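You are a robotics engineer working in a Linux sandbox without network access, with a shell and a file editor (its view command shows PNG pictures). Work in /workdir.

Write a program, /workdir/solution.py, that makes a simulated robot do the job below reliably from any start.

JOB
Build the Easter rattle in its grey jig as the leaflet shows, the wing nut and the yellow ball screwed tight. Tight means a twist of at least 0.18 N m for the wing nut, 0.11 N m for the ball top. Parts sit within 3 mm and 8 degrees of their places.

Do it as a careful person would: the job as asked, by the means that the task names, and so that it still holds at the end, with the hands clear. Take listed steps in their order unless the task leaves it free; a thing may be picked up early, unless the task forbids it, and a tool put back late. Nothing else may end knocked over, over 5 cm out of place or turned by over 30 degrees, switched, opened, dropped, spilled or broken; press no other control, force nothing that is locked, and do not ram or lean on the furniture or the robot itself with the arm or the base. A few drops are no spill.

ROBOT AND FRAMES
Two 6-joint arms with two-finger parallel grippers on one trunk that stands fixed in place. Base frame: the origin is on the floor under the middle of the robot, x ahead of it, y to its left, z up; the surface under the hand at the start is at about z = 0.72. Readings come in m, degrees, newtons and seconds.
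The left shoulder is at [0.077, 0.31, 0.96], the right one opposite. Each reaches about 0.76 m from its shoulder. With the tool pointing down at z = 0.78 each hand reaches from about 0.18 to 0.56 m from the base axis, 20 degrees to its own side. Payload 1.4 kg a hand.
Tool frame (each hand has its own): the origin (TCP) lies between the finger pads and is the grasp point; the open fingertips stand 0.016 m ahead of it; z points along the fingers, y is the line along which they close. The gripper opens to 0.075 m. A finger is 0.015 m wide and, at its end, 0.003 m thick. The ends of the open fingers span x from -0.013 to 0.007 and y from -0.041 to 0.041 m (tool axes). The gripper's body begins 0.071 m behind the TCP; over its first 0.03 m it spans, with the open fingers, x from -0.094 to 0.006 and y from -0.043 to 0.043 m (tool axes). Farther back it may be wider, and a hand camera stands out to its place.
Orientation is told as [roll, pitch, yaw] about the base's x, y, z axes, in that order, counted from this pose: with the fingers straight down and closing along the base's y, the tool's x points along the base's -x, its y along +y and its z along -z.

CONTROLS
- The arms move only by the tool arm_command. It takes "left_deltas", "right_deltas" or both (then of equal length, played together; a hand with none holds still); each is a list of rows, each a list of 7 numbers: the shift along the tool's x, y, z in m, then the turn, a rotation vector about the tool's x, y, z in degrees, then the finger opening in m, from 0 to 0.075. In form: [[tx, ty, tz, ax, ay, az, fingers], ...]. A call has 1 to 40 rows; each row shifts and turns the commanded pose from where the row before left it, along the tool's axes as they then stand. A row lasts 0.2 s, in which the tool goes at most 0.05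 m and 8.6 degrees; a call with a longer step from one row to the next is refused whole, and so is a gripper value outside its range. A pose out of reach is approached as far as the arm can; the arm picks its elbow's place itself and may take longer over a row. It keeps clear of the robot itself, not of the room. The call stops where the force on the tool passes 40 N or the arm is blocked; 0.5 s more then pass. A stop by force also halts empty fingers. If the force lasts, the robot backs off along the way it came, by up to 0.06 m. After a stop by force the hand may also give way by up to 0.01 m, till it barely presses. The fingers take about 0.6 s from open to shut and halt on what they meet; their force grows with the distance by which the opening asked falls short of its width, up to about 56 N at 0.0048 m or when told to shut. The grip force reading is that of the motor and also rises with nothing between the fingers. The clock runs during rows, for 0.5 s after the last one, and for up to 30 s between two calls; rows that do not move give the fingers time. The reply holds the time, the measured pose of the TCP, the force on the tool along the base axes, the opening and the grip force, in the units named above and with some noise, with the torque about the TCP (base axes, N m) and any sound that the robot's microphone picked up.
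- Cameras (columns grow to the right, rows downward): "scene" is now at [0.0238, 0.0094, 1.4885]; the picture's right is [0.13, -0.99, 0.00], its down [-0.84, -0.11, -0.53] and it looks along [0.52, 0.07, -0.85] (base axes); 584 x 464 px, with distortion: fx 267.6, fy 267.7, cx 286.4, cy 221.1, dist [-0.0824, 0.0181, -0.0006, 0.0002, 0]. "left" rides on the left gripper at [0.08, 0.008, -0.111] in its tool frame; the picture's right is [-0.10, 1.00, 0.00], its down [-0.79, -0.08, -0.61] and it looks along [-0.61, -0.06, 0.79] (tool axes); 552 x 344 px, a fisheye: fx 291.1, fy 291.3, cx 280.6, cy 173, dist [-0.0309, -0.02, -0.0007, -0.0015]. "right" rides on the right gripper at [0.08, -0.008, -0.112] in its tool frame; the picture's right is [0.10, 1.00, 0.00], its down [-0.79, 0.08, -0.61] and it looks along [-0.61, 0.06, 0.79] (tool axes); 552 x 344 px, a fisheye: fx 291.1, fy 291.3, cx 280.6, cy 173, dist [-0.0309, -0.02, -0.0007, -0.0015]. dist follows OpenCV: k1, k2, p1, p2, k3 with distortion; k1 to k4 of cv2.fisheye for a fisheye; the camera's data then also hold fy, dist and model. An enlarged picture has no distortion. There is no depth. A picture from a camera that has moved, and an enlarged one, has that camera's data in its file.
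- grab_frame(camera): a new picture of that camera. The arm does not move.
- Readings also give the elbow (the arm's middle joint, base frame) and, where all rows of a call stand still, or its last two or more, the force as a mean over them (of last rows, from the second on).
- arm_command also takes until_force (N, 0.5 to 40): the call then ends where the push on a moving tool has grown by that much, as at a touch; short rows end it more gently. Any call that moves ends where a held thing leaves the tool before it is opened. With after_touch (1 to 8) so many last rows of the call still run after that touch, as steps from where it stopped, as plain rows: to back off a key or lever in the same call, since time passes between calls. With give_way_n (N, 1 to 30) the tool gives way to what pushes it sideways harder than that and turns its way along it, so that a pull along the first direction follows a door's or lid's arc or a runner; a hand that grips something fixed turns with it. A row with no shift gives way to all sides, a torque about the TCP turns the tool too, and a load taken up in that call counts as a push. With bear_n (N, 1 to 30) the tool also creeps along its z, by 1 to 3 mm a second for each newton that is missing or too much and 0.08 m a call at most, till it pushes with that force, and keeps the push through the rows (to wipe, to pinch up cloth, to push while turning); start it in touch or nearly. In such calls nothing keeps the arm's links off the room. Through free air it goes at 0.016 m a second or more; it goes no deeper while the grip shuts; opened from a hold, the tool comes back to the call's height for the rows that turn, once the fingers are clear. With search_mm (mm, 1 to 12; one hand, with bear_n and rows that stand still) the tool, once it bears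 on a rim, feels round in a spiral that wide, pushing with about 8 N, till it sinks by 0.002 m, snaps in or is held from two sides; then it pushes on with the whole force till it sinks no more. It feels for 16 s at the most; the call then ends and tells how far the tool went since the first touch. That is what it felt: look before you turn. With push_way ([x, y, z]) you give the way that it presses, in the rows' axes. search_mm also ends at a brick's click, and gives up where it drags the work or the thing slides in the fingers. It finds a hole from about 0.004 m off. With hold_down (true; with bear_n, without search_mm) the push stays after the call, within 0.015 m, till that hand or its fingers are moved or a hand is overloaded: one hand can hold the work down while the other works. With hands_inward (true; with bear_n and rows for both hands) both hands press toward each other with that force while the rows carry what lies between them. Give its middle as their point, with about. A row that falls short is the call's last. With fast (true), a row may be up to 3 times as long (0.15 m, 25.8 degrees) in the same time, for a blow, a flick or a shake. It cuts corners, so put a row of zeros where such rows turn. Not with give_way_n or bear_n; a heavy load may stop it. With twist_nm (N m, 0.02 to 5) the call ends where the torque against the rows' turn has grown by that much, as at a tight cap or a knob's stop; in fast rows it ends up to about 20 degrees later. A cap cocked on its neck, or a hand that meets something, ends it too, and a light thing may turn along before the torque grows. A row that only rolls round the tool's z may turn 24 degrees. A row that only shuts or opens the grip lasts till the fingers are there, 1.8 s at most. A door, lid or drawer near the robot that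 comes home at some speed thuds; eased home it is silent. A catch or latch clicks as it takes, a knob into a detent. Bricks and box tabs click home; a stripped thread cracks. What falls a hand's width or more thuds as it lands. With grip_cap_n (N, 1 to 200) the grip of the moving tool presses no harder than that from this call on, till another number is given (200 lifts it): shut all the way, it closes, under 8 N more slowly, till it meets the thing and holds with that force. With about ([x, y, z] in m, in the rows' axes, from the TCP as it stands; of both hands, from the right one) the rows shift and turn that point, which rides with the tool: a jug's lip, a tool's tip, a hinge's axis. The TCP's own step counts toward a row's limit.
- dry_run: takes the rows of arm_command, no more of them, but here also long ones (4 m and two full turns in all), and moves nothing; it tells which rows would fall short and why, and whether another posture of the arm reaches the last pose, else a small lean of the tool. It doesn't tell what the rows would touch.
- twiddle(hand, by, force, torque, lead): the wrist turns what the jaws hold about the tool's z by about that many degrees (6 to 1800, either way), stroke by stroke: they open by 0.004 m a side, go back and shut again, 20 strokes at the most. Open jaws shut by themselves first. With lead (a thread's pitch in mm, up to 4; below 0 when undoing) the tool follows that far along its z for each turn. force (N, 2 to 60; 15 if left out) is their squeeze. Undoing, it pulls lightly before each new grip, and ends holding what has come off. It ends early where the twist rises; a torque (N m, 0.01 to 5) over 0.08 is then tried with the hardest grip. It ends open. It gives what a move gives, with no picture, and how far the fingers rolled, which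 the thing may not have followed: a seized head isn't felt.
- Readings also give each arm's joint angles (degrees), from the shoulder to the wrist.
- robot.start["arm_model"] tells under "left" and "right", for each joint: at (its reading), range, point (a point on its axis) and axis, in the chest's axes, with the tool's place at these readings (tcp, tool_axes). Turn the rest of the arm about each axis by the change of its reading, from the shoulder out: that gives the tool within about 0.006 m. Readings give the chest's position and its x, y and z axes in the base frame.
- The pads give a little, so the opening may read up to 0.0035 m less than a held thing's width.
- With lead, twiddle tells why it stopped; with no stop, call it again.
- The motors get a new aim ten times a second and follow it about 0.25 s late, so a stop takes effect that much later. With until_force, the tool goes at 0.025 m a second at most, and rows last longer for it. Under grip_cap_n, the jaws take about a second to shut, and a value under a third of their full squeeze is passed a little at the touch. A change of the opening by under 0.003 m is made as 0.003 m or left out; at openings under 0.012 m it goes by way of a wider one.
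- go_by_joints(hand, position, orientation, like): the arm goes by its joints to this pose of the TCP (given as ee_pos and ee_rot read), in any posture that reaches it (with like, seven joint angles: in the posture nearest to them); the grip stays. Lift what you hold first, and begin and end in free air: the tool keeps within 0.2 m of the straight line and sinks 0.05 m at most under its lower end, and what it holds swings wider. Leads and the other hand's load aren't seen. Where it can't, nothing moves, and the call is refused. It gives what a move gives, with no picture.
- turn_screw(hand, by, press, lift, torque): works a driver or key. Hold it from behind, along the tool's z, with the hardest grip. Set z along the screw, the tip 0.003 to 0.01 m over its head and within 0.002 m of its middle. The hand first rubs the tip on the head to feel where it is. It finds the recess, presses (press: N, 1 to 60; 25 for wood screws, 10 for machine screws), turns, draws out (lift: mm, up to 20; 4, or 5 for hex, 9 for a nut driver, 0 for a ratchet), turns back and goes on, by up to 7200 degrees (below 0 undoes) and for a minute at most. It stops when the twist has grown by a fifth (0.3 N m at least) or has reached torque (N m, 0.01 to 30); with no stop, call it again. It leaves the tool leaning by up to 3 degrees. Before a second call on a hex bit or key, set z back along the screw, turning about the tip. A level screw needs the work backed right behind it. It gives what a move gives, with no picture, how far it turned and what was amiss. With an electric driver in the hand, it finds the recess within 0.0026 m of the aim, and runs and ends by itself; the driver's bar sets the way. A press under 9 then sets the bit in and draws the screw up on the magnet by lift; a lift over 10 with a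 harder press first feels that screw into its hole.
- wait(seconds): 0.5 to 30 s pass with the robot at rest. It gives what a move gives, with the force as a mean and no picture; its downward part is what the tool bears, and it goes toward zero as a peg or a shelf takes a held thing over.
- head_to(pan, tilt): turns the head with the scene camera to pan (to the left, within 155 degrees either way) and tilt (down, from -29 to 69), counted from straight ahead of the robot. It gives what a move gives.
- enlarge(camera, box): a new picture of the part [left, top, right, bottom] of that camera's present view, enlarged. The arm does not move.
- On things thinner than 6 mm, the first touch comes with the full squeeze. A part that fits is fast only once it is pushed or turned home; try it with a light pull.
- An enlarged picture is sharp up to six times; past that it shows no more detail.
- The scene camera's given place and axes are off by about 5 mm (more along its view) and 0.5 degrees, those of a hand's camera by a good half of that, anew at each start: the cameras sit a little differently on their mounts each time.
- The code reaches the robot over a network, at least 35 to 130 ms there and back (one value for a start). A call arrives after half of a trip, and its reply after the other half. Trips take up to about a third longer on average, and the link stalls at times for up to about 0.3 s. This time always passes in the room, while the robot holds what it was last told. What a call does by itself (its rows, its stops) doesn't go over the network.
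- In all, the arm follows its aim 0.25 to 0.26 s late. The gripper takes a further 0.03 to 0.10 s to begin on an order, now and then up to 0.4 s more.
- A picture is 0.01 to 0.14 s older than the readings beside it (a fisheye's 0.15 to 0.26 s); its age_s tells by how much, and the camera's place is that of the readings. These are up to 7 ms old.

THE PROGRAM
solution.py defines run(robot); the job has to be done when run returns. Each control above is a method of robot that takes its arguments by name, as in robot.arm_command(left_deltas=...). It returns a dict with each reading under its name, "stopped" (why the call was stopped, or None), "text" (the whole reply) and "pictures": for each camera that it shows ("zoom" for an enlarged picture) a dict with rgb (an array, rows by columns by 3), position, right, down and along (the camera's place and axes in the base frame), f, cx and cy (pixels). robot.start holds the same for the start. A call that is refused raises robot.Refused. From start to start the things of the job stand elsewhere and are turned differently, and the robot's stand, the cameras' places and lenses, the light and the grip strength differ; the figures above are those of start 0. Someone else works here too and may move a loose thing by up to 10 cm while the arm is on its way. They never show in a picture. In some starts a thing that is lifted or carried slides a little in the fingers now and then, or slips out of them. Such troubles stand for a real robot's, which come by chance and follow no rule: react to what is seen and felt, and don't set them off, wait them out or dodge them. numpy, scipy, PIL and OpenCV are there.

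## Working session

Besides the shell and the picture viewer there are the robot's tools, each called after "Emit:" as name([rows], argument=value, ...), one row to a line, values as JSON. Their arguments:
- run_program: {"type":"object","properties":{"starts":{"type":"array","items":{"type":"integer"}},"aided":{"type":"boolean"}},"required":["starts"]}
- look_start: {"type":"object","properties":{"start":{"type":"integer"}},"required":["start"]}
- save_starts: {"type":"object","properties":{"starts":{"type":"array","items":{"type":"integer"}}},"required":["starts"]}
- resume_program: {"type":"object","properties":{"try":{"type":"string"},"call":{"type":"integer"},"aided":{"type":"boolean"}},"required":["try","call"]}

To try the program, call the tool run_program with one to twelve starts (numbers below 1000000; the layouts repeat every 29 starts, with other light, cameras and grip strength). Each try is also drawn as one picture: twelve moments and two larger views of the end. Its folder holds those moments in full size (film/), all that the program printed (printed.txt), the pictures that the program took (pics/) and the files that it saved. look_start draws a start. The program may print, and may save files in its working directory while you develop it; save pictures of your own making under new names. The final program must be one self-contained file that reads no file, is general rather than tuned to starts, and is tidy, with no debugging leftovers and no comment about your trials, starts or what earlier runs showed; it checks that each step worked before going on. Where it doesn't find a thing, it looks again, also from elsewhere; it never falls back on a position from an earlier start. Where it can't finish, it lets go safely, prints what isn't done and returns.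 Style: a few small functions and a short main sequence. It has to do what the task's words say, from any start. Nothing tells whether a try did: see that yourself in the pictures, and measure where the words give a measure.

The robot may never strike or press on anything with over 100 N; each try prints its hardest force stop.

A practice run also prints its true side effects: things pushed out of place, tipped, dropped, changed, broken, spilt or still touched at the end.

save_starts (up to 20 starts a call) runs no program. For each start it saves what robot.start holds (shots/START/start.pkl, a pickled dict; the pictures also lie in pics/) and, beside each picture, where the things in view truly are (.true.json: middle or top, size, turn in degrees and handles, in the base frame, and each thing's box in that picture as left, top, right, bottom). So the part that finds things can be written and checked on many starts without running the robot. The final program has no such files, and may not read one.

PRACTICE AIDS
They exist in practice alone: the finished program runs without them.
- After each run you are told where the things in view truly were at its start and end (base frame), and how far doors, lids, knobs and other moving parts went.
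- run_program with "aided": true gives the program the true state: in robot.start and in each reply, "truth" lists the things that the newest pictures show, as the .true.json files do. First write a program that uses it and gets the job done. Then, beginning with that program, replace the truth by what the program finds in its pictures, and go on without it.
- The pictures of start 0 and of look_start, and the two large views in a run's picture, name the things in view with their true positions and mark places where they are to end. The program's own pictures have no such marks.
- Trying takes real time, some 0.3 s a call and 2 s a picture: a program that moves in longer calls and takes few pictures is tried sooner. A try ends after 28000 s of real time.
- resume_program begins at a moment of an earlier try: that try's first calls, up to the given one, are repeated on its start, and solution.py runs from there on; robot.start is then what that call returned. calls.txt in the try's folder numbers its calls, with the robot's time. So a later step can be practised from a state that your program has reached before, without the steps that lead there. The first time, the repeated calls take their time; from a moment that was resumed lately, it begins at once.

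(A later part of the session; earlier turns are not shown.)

View /tmp/a.png

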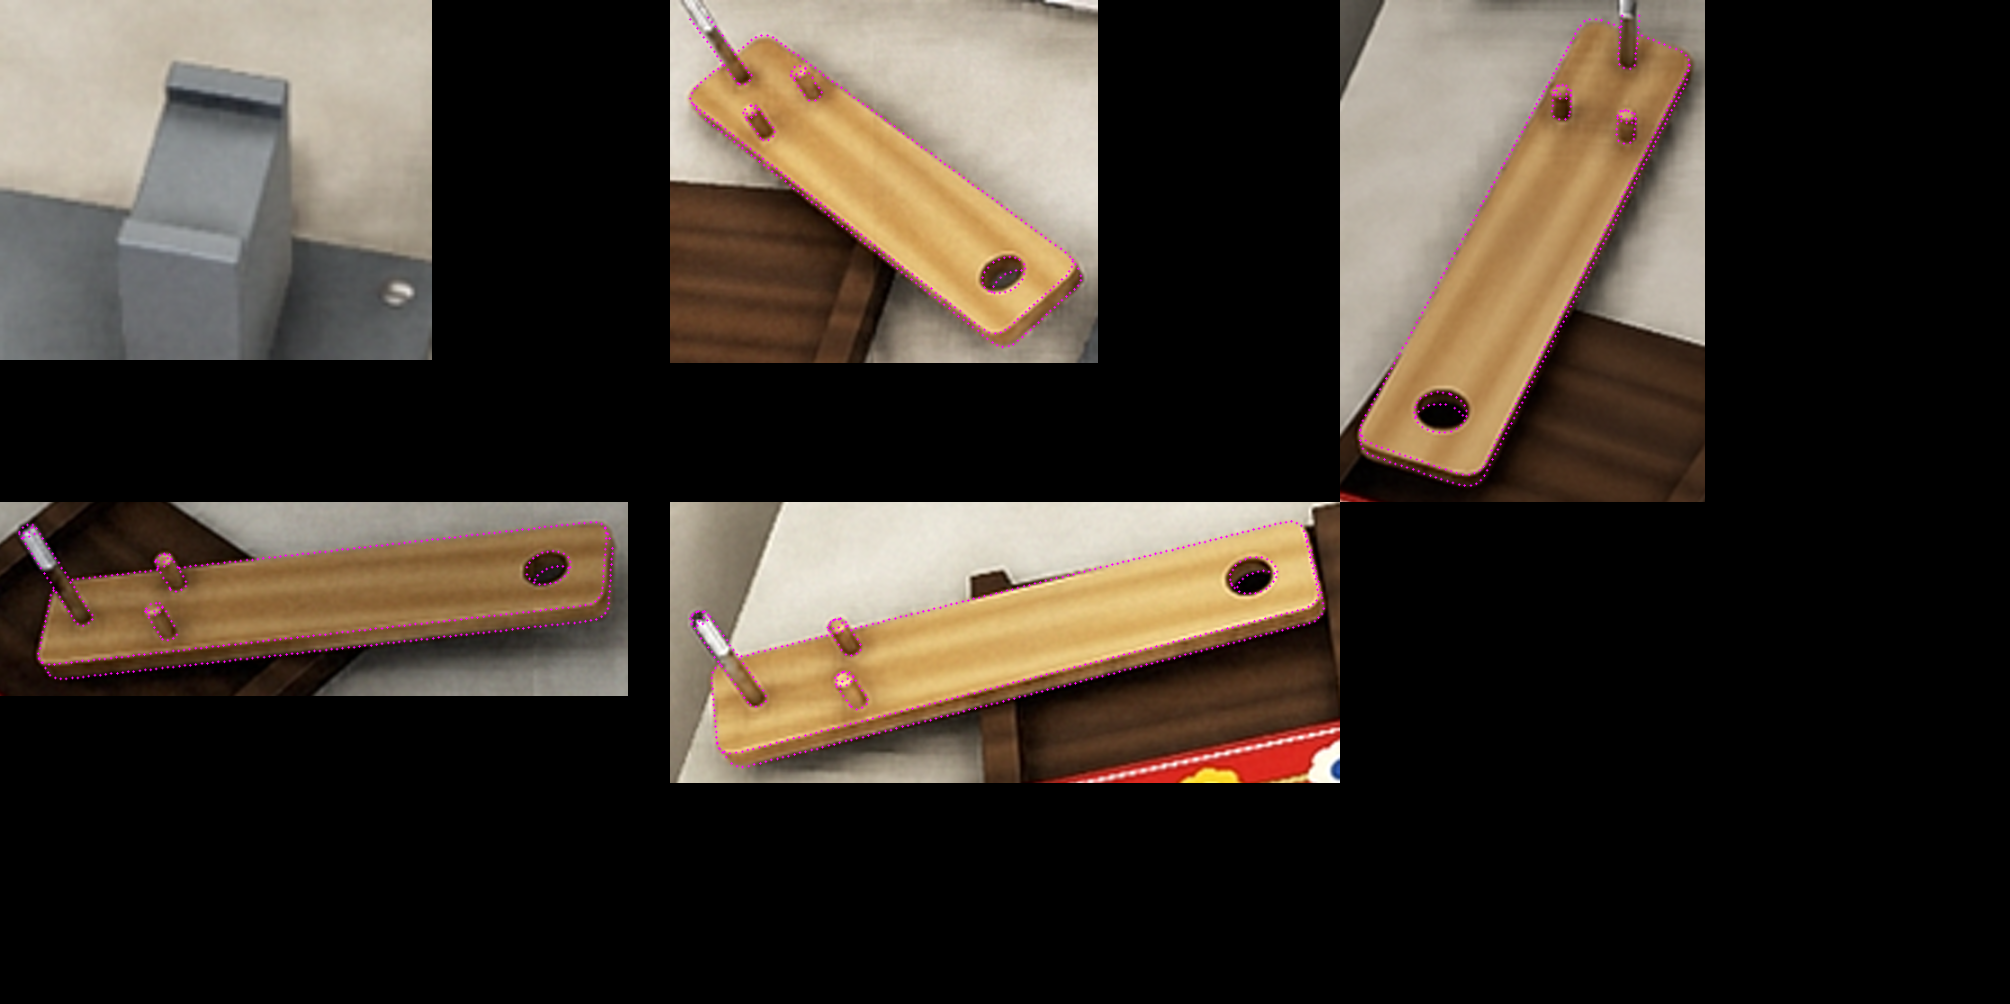

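```bash
cd /workdir; wc -l src/*; cat src/a_geometry.py
```

```text
  266 src/a_geometry.py
  306 src/b_vision.py
  154 src/c_plan.py
  181 src/d_arm.py
  183 src/e_task.py
 1090 total
"""Build the Easter rattle in its jig with two arms.

Every part has an edge model. The head camera finds the parts, the hand cameras
measure them and the arms' own errors, and a planner picks a grasp that reaches
both the part and its place, by way of the table where one grasp cannot.
"""
import functools
import itertools

import cv2
import numpy as np
from scipy.linalg import block_diag
from scipy.spatial.transform import Rotation

TABLE = 0.72
inv, norm = np.linalg.inv, np.linalg.norm


class Trouble(Exception):
    """A step did not work."""


# ---------------------------------------------------------------- poses

def rot(v):
    return Rotation.from_rotvec(np.array(v, float)).as_matrix()


def rotvec(R):
    return Rotation.from_matrix(np.array(R)).as_rotvec()


def rx(degrees):
    return rot(np.multiply.outer(np.radians(degrees), [1, 0, 0]))


def ry(degrees):
    return rot(np.multiply.outer(np.radians(degrees), [0, 1, 0]))


def rz(degrees):
    return rot(np.multiply.outer(np.radians(degrees), [0, 0, 1]))


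def pose(p=(0, 0, 0), R=np.eye(3)):
    T = np.zeros(np.broadcast_shapes(np.shape(p)[:-1], R.shape[:-2]) + (4, 4))
    T[..., :3, :3], T[..., :3, 3], T[..., 3, 3] = R, p, 1
    return T


def up(height):
    return pose([0, 0, height])


def apply(T, points):
    return np.asarray(points) @ T[:3, :3].T + T[:3, 3]


def unit(v):
    return v / np.maximum(norm(v, axis=-1, keepdims=True), 1e-12)


def twist(T):
    return np.r_[T[:3, 3], rotvec(T[:3, :3])]


def untwist(d):
    return pose(d[:3], rot(d[3:]))


def adjoint(T):
    """Carries a small shift and turn from the frame T into the frame that T is given in."""
    R = T[:3, :3]
    return np.block([[R, np.cross(T[:3, 3], R.T).T], [np.zeros((3, 3)), R]])


def doubt(mm, degrees):
    """The covariance of a pose with these standard errors."""
    return np.diag(np.r_[np.broadcast_to(mm, 3) / 1000, np.radians(np.broadcast_to(degrees, 3))] ** 2)


# ---------------------------------------------------------------- shapes (drawn in mm)

SIDEWAYS = np.array([[0, 0, 1], [1, 0, 0], [0, 1, 0]], float)
FACING = rx(90)


def circle(r, x=0, y=0, n=24):
    a = np.arange(n) * 2 * np.pi / n
    return np.c_[x + r * np.cos(a), y + r * np.sin(a)]


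def oblong(x0, x1, y0, y1, r=0):
    if not r:
        return np.array([[x1, y1], [x0, y1], [x0, y0], [x1, y0]], float)
    arcs = circle(r, n=16)[np.add.outer(4 * np.arange(4), np.arange(5)) % 16]
    return (oblong(x0 + r, x1 - r, y0 + r, y1 - r)[:, None] + arcs).reshape(-1, 2)


def square(width, r=0):
    return oblong(-width / 2, width / 2, -width / 2, width / 2, r)


def loft(levels, hole=False, R=np.eye(3)):
    """Edges, triangles and triangle signs of a body through (outline, height) levels."""
    a = np.array([np.c_[xy, np.full(len(xy), z)] for xy, z in levels]) @ R.T / 1000
    b = np.roll(a, -1, 1)
    sign = -1 if hole else 1
    side = sign * unit(np.cross(b[1:] - a[:-1], a[1:] - b[:-1]))
    cap = np.tile(R[:, 2], (1, a.shape[1], 1))
    faces = np.concatenate([-cap, side, cap])
    edges = np.concatenate([np.stack([a, b, faces[:-1], faces[1:]], 2),
                            np.stack([a[:-1], a[1:], np.roll(side, 1, 1), side], 2)])
    tris = [np.stack([a[:-1], b[:-1], b[1:], side], 2), np.stack([a[:-1], b[1:], a[1:], side], 2)]
    signs = [np.ones(2 * side[..., 0].size)]
    for k, normal in ((0, -cap[0]), (-1, cap[0])):
        mid = np.tile(a[k].mean(0), (a.shape[1], 1))
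        tris.append(np.stack([mid, a[k], b[k], normal], 1))
        signs.append(sign * np.sign(np.cross(a[k] - mid, b[k] - mid) @ R[:, 2]))
    return edges.reshape(-1, 4, 3), np.concatenate([t.reshape(-1, 4, 3) for t in tris]), np.concatenate(signs)


def prism(xy, z0, z1, **more):
    return loft([(xy, z0), (xy, z1)], **more)


def turned(profile, x=0, y=0, n=24):
    return loft([(circle(r, x, y, n), z) for r, z in profile])


def bore(r, x, y, depth):
    return prism(circle(r, x, y), 0, depth, hole=True)


def decal(xy, z):
    """A painted outline on an upward face."""
    edges = prism(xy, z - 1, z)[0][len(xy):2 * len(xy)]
    edges[:, 2] = 0
    return edges, np.zeros((0, 4, 3)), np.zeros(0)


class Shape:
    """Edges are (start, end, normal, normal); triangles are (corner, corner, corner, normal)."""

    def __init__(self, *lofts, creases=True):
        self.edges, self.tris, self.signs = (np.concatenate(x) for x in zip(*lofts))
        self.sharp = creases & ((self.edges[:, 2] * self.edges[:, 3]).sum(1) < 0.8)
        self.corners = self.edges[:, 0]
        self.middle = (self.corners.min(0) + self.corners.max(0)) / 2
        self.size = norm(np.ptp(self.corners, axis=0))

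    @functools.lru_cache(None)
    def cloud(self, gap):
        """Points all over the surface, about a gap apart."""
        points = []
        for tri in self.tris[self.signs > 0, :3]:
            n = int(norm(tri - np.roll(tri, 1, 0), axis=1).max() / gap * 1.5) + 1
            i, j = np.triu_indices(n + 1)
            points.append(np.c_[i, j - i, n - j] @ tri / n)
        return thin(np.concatenate(points), gap)


def thin(points, gap):
    """One point of each cell of a grid; the outermost is kept."""
    points = points[np.argsort(-norm(points - points.mean(0), axis=1))]
    return points[np.unique(np.floor(points / gap) @ [1, 1e4, 1e8], return_index=True)[1]]


def part_shapes():
    pillar = [[28.9, 7.5], [28.9, 85.9], [21, 85.9], [21, 79.9], [-21, 79.9], [-21, 85.9], [-28.9, 85.9], [-28.9, 7.5]]
    rails = [[65, 0], [65, 14], [53.5, 14], [53.5, 5], [-53.5, 5], [-53.5, 14], [-65, 14], [-65, 0]]
    wing = [[6.6, 2.3], [15, 7], [15.8, 14.2], [15.2, 16.3], [13.1, 17.5], [9, 17.2], [5.4, 8.8]]
    tooth = np.array([[12.76, -2.5], [21.9, -1.92], [21.9, 1.92], [12.76, 2.5]])
    rim = oblong(120, 180, -20, 20, 3.25)
    slotted = np.vstack([rim[:10], [[120, 2.05], [148.3, 2.05], [148.3, -2.05], [120, -2.05]], rim[10:]])
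    cheek = prism(oblong(-20, 180, -20, 20, 6.2), 0, 8)
    return dict(
        jig=Shape(prism(oblong(-54.9, 205.3, -40, 40), 0, 7.5), prism(square(55.5), 7.5, 45.5),
                  prism(square(23), 7.5, 45.5, hole=True), prism(pillar, 135.2, 165, R=SIDEWAYS)),
        rack=Shape(prism(oblong(-110, 110, -45, 45), 0, 30)),
        rest=Shape(prism(rails, -75, 75, R=FACING)),
        handle=Shape(loft([(square(19.6, 2.1), 0), (square(22, 3.2), 1.2), (square(22, 3.2), 70.8), (square(19.6, 2.1), 72)]),
                     prism(circle(7.45), 72, 80.8), loft([(square(10), 80.8), (square(10), 104), (square(8), 105.2)]),
                     turned([(4.5, 105.2), (4.5, 113.2), (3.5, 114.2)]), turned([(2.85, 114.2), (2.85, 124.4), (1.85, 125.4)])),
        plain=Shape(cheek, bore(8, 0, 0, 8), turned([(2.95, 8), (2.95, 53.2), (1.95, 54.2)], 166, 0, 16),
                    *[turned([(3, 8), (3, 21), (2, 22)], 134, y, 16) for y in (-11.5, 11.5)]),
        cog=Shape(prism(np.vstack([tooth @ R[:2, :2].T for R in rz(np.arange(22.5, 360, 45))]), 0, 24),
                  prism(square(10.5), 0, 24, hole=True)),
        block=Shape(prism(slotted, 0, 25), bore(3.6, 134, 11.5, 25), bore(3.6, 134, -11.5, 25), bore(3.6, 166, 0, 25)),
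        reed=Shape(prism(oblong(-65, 65, -1.5, 1.5), 0, 24)),
        painted=Shape(cheek, bore(5, 0, 0, 8), bore(3.6, 166, 0, 8), *[decal(circle(4.6, x), 8) for x in (43.6, 87.7, 131.9)],
                      *[decal(oblong(e - 20, 180 - e, e - 20, 20 - e, 7.1 - e), 8) for e in (2.9, 4.3)]),
        nut=Shape(turned([(7, 0), (5.8, 8.9)]), bore(3.2, 0, 0, 8.9),
                  *[prism(wing, -1.55, 1.55, R=rz(a) @ FACING) for a in (0, 180)]),
        ball=Shape(turned([(11, 0), (15, 7.1), (15, 19.5), (8.1, 27.6)], n=32)))


SHAPES = part_shapes()


@functools.lru_cache(None)
def fingers(width_mm):
    """Both fingers in the tool's frame: (z, far edge, thickness) from the palm to the tips."""
    levels = [(-61, -95.4, 25.5), (-54.7, -95.4, 24.5), (-49, -74, 23.5), (-38, -53.4, 19),
              (-20, -36.9, 11.4), (-10.1, -28.5, 7.5), (14.5, -6.2, 3.2), (16, -4.2, 2.9)]
    return Shape(*[loft([(oblong(far, 6.8 + (16 - z) / 250,
                                 *sorted(side * (width_mm / 2 + np.array([(10 - z) / 21.4, thick])))), z)
                         for z, far, thick in levels]) for side in (-1, 1)], creases=False)


PALM = Shape(prism(oblong(-90, 7, -45, 45), -88, -61), turned([(30, -205), (30, -88)], -44, n=12),
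             prism(oblong(-20, 80, -12, 12), -122, -110), prism(oblong(-17, 8, -20, 20), -161, -136, R=ry(-37.7)))


@functools.lru_cache(None)
def hand_points(width_mm):
    """Points on the hand, and for each the class of clearance it needs: least at the fingertips."""
    jaws = fingers(width_mm).cloud(0.003)
    groups = [jaws[jaws[:, 2] > -0.005], thin(jaws[(jaws[:, 2] <= -0.005) & (jaws[:, 2] > -0.04)], 0.006),
              thin(np.r_[jaws[jaws[:, 2] <= -0.04], PALM.cloud(0.006)], 0.012)]
    return np.concatenate(groups), np.repeat([0, 1, 2], [len(g) for g in groups])


# ---------------------------------------------------------------- kinematics (radians)

SIDES = dict(left=1, right=-1)
DOWN = np.diag([-1., 1., -1.])
LIMITS = np.radians([[-140, -80, 27, -82, 8, -112], [165, 110, 165, 82, 172, 112]])
UPPER_ARM, FOREARM, ELBOW_BEND = 0.264, np.hypot(0.245, 0.06), np.arctan2(0.06, 0.245)


def joints(side, T):
    """Joint angles for tool poses; out of reach, the elbow comes out straight."""
    x, z = T[..., :3, 0], T[..., :3, 2]
    dot = lambda a, b: (a * b).sum(-1)
    wrist = T[..., :3, 3] - 0.044 * x - 0.1663 * z - [0.06, 0.3 * side, 0.96]
    out = unit(wrist * [1, 1, 0])
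    across = np.cross([0, 0, 1], out)
    fifth = unit(np.cross(z, across))
    link = np.cross(across, fifth)
    r, h = dot(wrist - 0.074 * link, out) - 0.02, (wrist - 0.074 * link)[..., 2]
    elbow = np.arccos(((r * r + h * h - UPPER_ARM ** 2 - FOREARM ** 2) / (2 * UPPER_ARM * FOREARM)).clip(-1, 1))
    q2 = np.arctan2(r, h) - np.arctan2(FOREARM * np.sin(elbow), UPPER_ARM + FOREARM * np.cos(elbow))
    q3 = elbow + ELBOW_BEND
    return np.stack([-side * np.arctan2(out[..., 1], out[..., 0]), q2, q3,
                     np.arctan2(-fifth[..., 2], dot(fifth, out)) - q2 - q3 + np.pi,
                     np.pi / 2 + side * np.arctan2(dot(z, across), dot(z, link)),
                     side * np.arctan2(dot(x, np.cross(z, fifth)), -dot(x, fifth))], -1)


def chain(side, q):
    """The tool's pose, and a point and the axis of each joint."""
    points = np.array([[.06, 0, -.04], [.08, 0, 0], [.08, 0, .264], [.325, 0, .324], [.325, 0, .25], [.325, 0, .25]])
    points = points + [0, 0.3 * side, 0.96]
    axes = np.array([[0, 0, -side], [0, 1, 0], [0, 1, 0], [0, 1, 0], [side, 0, 0], [0, 0, side]], float)
    T = np.eye(4)
    for k, R in enumerate(rot(axes * (q - np.radians([0, 0, 90, 90, 90, 0]))[:, None])):
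        step = pose(points[k] - R @ points[k], R)
        points[k], axes[k], T = apply(T, points[k]), T[:3, :3] @ axes[k], T @ step
    return T @ pose([0.281, 0.3 * side, 1.0437], DOWN), points, axes


def slack(side, T):
    """How many degrees tool poses keep from the nearest joint limit; below zero they are out of reach."""
    q = joints(side, T)
    return np.degrees(np.minimum(q - LIMITS[0], LIMITS[1] - q).min(-1))
```

```bash
cd /workdir; cat src/b_vision.py
```

```text
# ---------------------------------------------------------------- measuring in pictures

RANDOM = np.random.default_rng(0)
PICTURE_DOUBT = doubt(0.12, 0.12)


class Body:
    """A rigid thing or a camera with its believed pose: in the room, or riding on an arm's tool."""

    def __init__(self, shape, local, arm=None, name=''):
        self.shape, self.local, self.arm, self.name = shape, local, arm, name
        self.middle = pose(shape.middle) if shape else np.eye(4)

    @property
    def T(self):
        return self.arm.tool @ self.local if self.arm else self.local

    @property
    def centre(self):
        return self.T @ self.middle

    def correct(self, d):
        self.local = self.local @ self.middle @ untwist(d) @ inv(self.middle)

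    def moved(self, d):
        twin = Body(self.shape, self.T, name=self.name)
        twin.correct(d)
        return twin

    def motion(self):
        return adjoint(self.centre)


class Belief:
    """A Kalman filter over the errors of all poses and of the arms' readings."""

    def __init__(self):
        self.P, self.rows = np.zeros((0, 0)), {}

    def forget(self, member, cov):
        """Drop all that was learnt about a member, and give it this covariance."""
        if member not in self.rows:
            self.rows[member] = slice(len(self.P), len(self.P) + len(cov))
            self.P = block_diag(self.P, cov)
        k = self.rows[member]
        self.P[k], self.P[:, k] = 0, 0
        self.P[k, k] = cov

    def loosen(self, member, cov):
        self.P[self.rows[member], self.rows[member]] += cov

    def between(self, body, camera):
        """How the errors move a body as a camera sees it, and the covariance of that."""
        A = np.zeros((6, len(self.P)))
        for sign, member in ((1, body), (1, body.arm), (-1, camera), (-1, camera.arm)):
            if member in self.rows:
                A[:, self.rows[member]] += sign * member.motion()
        A = adjoint(inv(body.centre)) @ A
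        return A, A @ self.P @ A.T + PICTURE_DOUBT

    def measure(self, view, body, others, least=0.3):
        """Learn from a body's edges in a picture. Tells whether the body was seen."""
        A, S = self.between(body, view.camera)
        score, d, information = locate(view, body, S, others)
        if score < least:
            return False
        W = inv(S)
        gain = self.P @ A.T
        step = gain @ W @ d
        self.P = self.P - gain @ (W - W @ inv(W + information) @ W) @ gain.T
        self.P = (self.P + self.P.T) / 2
        for member, k in self.rows.items():
            member.correct(step[k])
        return True


def gradients(rgb, blur):
    image = rgb.astype(np.float32)
    grey = image.mean(2, keepdims=True)
    gain = np.float32(140 / np.percentile(grey[::4, ::4], 75).clip(70, 200))
    image = cv2.GaussianBlur(2 * image - grey, (0, 0), blur) * gain
    return [cv2.Sobel(image, cv2.CV_32F, *order, ksize=3, scale=1 / 8) for order in ((1, 0), (0, 1))]


def shrunk(image, k):
    return cv2.resize(image, None, fx=1 / k, fy=1 / k, interpolation=cv2.INTER_AREA)


class View:
    """Enlarged pictures of one camera, stitched into one."""

    def __init__(self, pictures, camera):
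        self.camera, self.f, self.maps = camera, np.mean([p['f'] for p in pictures]), {}
        corners = np.array([(np.array([(0, 0), p['rgb'].shape[1::-1]]) - (p['cx'], p['cy'])) * self.f / p['f']
                            for p in pictures])
        self.c = -corners.min((0, 1))
        self.size = np.round(corners.max((0, 1)) + self.c).astype(int)
        self.rgb = np.zeros((*self.size[::-1], 3), np.uint8)
        for p, (corner, _) in zip(pictures, corners):
            cv2.warpAffine(p['rgb'], np.c_[np.eye(2) * self.f / p['f'], corner + self.c], tuple(self.size), self.rgb,
                           cv2.INTER_CUBIC, cv2.BORDER_TRANSPARENT)
        self.grad = gradients(self.rgb, 1.0)

    def pixels(self, X):
        P = apply(inv(self.camera.T), X)
        return self.f * P[..., :2] / np.maximum(P[..., 2:], 1e-3) + self.c

    def on_level(self, pixel, z):
        T = self.camera.T
        ray = T[:3, :3] @ np.r_[(pixel - self.c) / self.f, 1]
        return T[:3, 3] + ray * (z - T[2, 3]) / ray[2]

    def edge_maps(self, k):
        """How clearly an edge of each of eight directions shows in the picture shrunk k times."""
        if k not in self.maps:
            gx, gy = gradients(shrunk(self.rgb, k), 0.6)
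            s = np.array([norm(gx * np.cos(a) + gy * np.sin(a), axis=2) for a in np.arange(8) * np.pi / 8])
            s = np.maximum(s - 1.5 * np.roll(s, 4, 0), 0)
            self.maps[k] = np.float32(s / (s + 8))
        return self.maps[k]


def hidden(eye, X, bodies):
    """Which of the points X the bodies hide from the eye."""
    out = np.zeros(len(X), bool)
    for body in bodies:
        shape, back = body.shape, inv(body.T)
        origin = apply(back, eye)
        rays = apply(back, X) - origin
        far = norm(rays, axis=1)
        near = np.flatnonzero(~out & (norm(np.cross(rays, shape.middle - origin), axis=1) < far * shape.size / 2))
        if len(near):
            tris = shape.tris[:, :3] - origin
            depth = (tris[:, 0] * shape.tris[:, 3]).sum(1)
            front = depth < 0
            tris, rays = tris[front], np.float32(rays[near] * (1 - 0.0006 / far[near, None]))
            walls = unit(np.sign(np.linalg.det(tris))[:, None, None] * np.cross(tris, np.roll(tris, -1, 1)))
            hit = rays @ np.float32(shape.tris[front, 3].T) < np.float32(depth[front])
            for k in range(3):
                hit &= rays @ np.float32(walls[:, k].T) > 0
            out[near] = hit @ np.float32(shape.signs[front]) > 0.5
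    return out


def outline(view, body, others, gap=5.0):
    """Points on a body's visible edges: their places, and their pixels and normals in the picture."""
    eye, edges = view.camera.T[:3, 3], body.shape.edges
    sight = apply(inv(body.T), eye) - edges[:, 0]
    one, two = (sight * edges[:, 2]).sum(1) > 0, (sight * edges[:, 3]).sum(1) > 0
    ends = apply(body.T, edges[(one != two) | body.shape.sharp & one, :2])
    depth = apply(inv(view.camera.T), ends)[..., 2].clip(0.03)
    length = norm(np.cross(ends[:, 1] - ends[:, 0], unit(ends.mean(1) - eye)), axis=1) * view.f / depth.mean(1)
    total = np.r_[0, np.cumsum(length)]
    at = np.arange(gap / 2, total[-1], gap)
    k = np.searchsorted(total, at) - 1
    along = ends[k, 1] - ends[k, 0]
    X = ends[k, 0] + along * ((at - total[k]) / length[k])[:, None]
    uv = view.pixels(X)
    keep = np.flatnonzero(((uv > 5) & (uv < view.size - 6)).all(1))
    keep = keep[~hidden(eye, X[keep], [body, *others])]
    return X[keep], uv[keep], unit(view.pixels(X[keep] + along[keep] / 100) - uv[keep]) @ [[0, 1], [-1, 0]]


def edge_offsets(view, uv, normal, reach):
    """Offsets along the normals at which the picture shows edges, and how clear these are."""
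    steps = np.arange(-reach, reach + 1, dtype=np.float32)
    gx = gy = 0
    for aside in (-1.5, 0, 1.5):
        at = np.float32((uv + aside * normal[:, ::-1] * [1, -1])[:, None] + steps[:, None] * normal[:, None])
        gx, gy = (s + cv2.remap(g, at, None, cv2.INTER_LINEAR) / 3 for s, g in zip((gx, gy), view.grad))
    nx, ny = normal[:, 0, None, None], normal[:, 1, None, None]
    across, along = norm(gx * nx + gy * ny, axis=2), norm(gx * ny - gy * nx, axis=2)
    a, b, c = across[:, :-2], across[:, 1:-1], across[:, 2:]
    clear = np.maximum(b - 2 * along[:, 1:-1] - 1, 0) * ((b > a) & (b >= c))
    return steps[1:-1] + (0.5 * (a - c) / np.minimum(a - 2 * b + c, -1e-6)).clip(-0.5, 0.5), clear / (clear + 5)


def leverage(view, body, X, normal):
    """Pixels that each edge point goes along its normal for a shift and turn of the body."""
    P = apply(inv(view.camera.T), X)
    g = np.c_[normal, -(normal * P[:, :2]).sum(1) / P[:, 2]] * view.f / P[:, 2:]
    g = g @ view.camera.T[:3, :3].T @ body.T[:3, :3]
    return np.c_[g, np.cross(apply(inv(body.centre), X), g)]


def slide(view, body, others, reach, k):
    """Slide a body's outline over the picture shrunk k times: the best score and its shift in pixels."""
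    X, uv, normal = outline(view, body, others, 3.0 * k)
    r = int(reach / k) + 1
    score = np.zeros((2 * r + 1, 2 * r + 1), np.float32)
    directions = np.round(np.arctan2(normal[:, 1], normal[:, 0]) * 8 / np.pi).astype(int) % 8
    for b, (u, v) in zip(directions, np.round((uv + 0.5) / k - 0.5).astype(int)):
        patch = view.edge_maps(k)[b, max(v - r, 0):v + r + 1, max(u - r, 0):u + r + 1]
        top, left = max(r - v, 0), max(r - u, 0)
        score[top:top + patch.shape[0], left:left + patch.shape[1]] += patch
    v, u = np.unravel_index(score.argmax(), score.shape)
    return score.max() / (len(X) + 5), k * np.array([u - r, v - r])


def align(view, body, S, others, d, blurs):
    """Refine the body's displacement d: the share of its edges that match, d, and the information gained."""
    W = inv(S)
    for blur in blurs:
        moved = body.moved(d)
        X, uv, normal = outline(view, moved, others)
        if len(X) < 12:
            return 0.0, d, 0 * W
        J, step = leverage(view, moved, X, normal), np.zeros(6)
        at, clear = edge_offsets(view, uv, normal, int(2.5 * blur) + 2)
        for _ in range(5):
            near = np.exp(-0.5 * ((at - (J @ step)[:, None]) / blur) ** 2)
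            p = clear * near / ((clear * near).sum(1, keepdims=True) + 0.15) / (2 * blur ** 2)
            information = J.T @ (J * p.sum(1)[:, None])
            step = np.linalg.solve(information + W, J.T @ (p * at).sum(1) - W @ d)
        d = d + step
    return (np.minimum(2 * clear, 1) * near).max(1).mean() - 0.003 * d @ W @ d, d, information


def locate(view, body, S, others):
    """Find a body that is off its believed pose by the covariance S, from several first guesses."""
    others = [b for b in others if b is not body]
    X, uv, normal = outline(view, body, others)
    if len(X) < 12:
        return 0.0, np.zeros(6), np.zeros((6, 6))
    J = leverage(view, body, X, normal)
    spread = np.sqrt(np.percentile((J @ S * J).sum(1), 90))
    guesses = [(np.zeros(6), (3, 2, 1.5, 1.2))]
    if spread > 2:
        k, slid = int(np.clip(np.sqrt(spread), 2, 6)), []
        pull = np.linalg.solve(J.T @ J + inv(S), J.T @ normal)
        for d in [np.zeros(6), *RANDOM.multivariate_normal(np.zeros(6), S, int(min(2 * spread, 30)))]:
            score, shift = slide(view, body.moved(d), others, 3.5 * spread, k)
            slid.append((score, d + pull @ shift))
        guesses += [(d, (1.5 * k, k, 2, 1.5, 1.2, 1.2)) for _, d in sorted(slid, key=lambda s: -s[0])[:3]]
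    return max((align(view, body, S, others, *guess) for guess in guesses), key=lambda fit: fit[0])


# ---------------------------------------------------------------- finding things on the table

COLOURS = dict(  # hue, saturation and value, the table being white
    jig=((170, .05, .2), (270, .45, .95)), rack=((14, .3, .12), (30, .8, .65)), rest=((14, .35, .08), (30, 1, .5)),
    handle=((25, .42, .25), (37, .8, 1)), plain=((28, .33, .55), (42, .68, 1.3)), cog=((12, .5, .08), (32, 1, .95)),
    block=((95, .3, .08), (155, 1, .8)), reed=((29, .3, .35), (46, .8, 1.2)), painted=((-15, .6, .4), (12, 1, 1.4)),
    nut=((32, .45, .2), (50, 1, 1.1)), ball=((36, .65, .55), (54, 1, 1.4)))


def resting(shape, R, xy, z=TABLE):
    """The pose of a thing turned by R that rests at height z with its middle over xy."""
    return pose(np.r_[xy[:2] - R[:2] @ shape.middle, z - (shape.corners @ R[2]).min()], R)


def level_doubt(T, mm, degrees):
    """The covariance, in the frame T, of errors given along the room's axes."""
    turn = block_diag(T[:3, :3], T[:3, :3])
    return turn.T @ doubt(mm, degrees) @ turn


def silhouette(view, body, k):
    """A body's silhouette in the picture shrunk k times, and where its corner lies."""
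    tris = (view.pixels(apply(body.T, body.shape.tris[body.shape.signs > 0, :3])) + 0.5) / k - 0.5
    corner = np.floor(tris.min((0, 1))).astype(int) - 4
    tris = np.int32(np.round((tris - corner) * 16))
    mask = np.zeros(tris.max((0, 1))[::-1] // 16 + 6, np.uint8)
    for tri in tris:
        cv2.fillConvexPoly(mask, tri, 1, cv2.LINE_8, 4)
    return mask, corner


def coloured(view, name, area, known):
    """The pixels over an area of the table that have a thing's colour and show no known thing."""
    free = cv2.fillConvexPoly(np.zeros(view.size[::-1], np.uint8), np.int32(view.pixels(area)), 1)
    white = np.median(view.rgb[::4, ::4][free[::4, ::4] > 0], axis=0)
    hsv = cv2.cvtColor(cv2.GaussianBlur(view.rgb, (0, 0), 0.8) / np.float32(white), cv2.COLOR_RGB2HSV)
    hsv[..., 0] = (hsv[..., 0] + 60) % 360 - 60
    for body in known:
        mask, corner = silhouette(view, body, 1)
        free &= 1 - cv2.warpAffine(cv2.dilate(mask, np.ones((3, 3))), np.c_[np.eye(2), corner], tuple(view.size))
    return np.float32(free & cv2.inRange(hsv, *np.array(COLOURS[name], float)))


def candidates(view, name, turns, z, mask):
    """Poses at which a thing's silhouette covers the mask, the best first, with their scores."""
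    shape = SHAPES[name]
    k = 2 if shape.size < 0.1 else 4
    mask, size = shrunk(mask, k), int(shape.size * view.f / 0.9 / k)
    dense, padded, r = cv2.GaussianBlur(mask, (0, 0), size / 6), np.pad(mask, 2 * size), size // 3
    found, peak = [], dense.max()
    for _ in range(4):
        v, u = np.unravel_index(dense.argmax(), dense.shape)
        if dense[v, u] <= 0.15 * peak:
            break
        cv2.circle(dense, (int(u), int(v)), int(0.6 * size), 0, -1)
        for R in turns:
            body = Body(shape, resting(shape, R, view.on_level(k * np.array([u, v]), z + shape.middle[2]), z), name=name)
            inside, corner = silhouette(view, body, k)
            around = cv2.dilate(inside, np.ones((7, 7))) - inside
            (left, top), (rows, columns) = (corner + 2 * size - r).clip(0), np.add(inside.shape, 2 * r)
            score = cv2.matchTemplate(padded[top:top + rows, left:left + columns],
                                      np.float32(inside / inside.sum() - 0.7 * around / around.sum()), cv2.TM_CCORR)
            shift = k * (np.array(np.unravel_index(score.argmax(), score.shape)[::-1]) - r)
            middle = body.centre[:3, 3]
            body.local[:3, 3] += view.on_level(view.pixels(middle) + shift, middle[2]) - middle
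            found.append((score.max(), body))
    return sorted(found, key=lambda f: -f[0])
```

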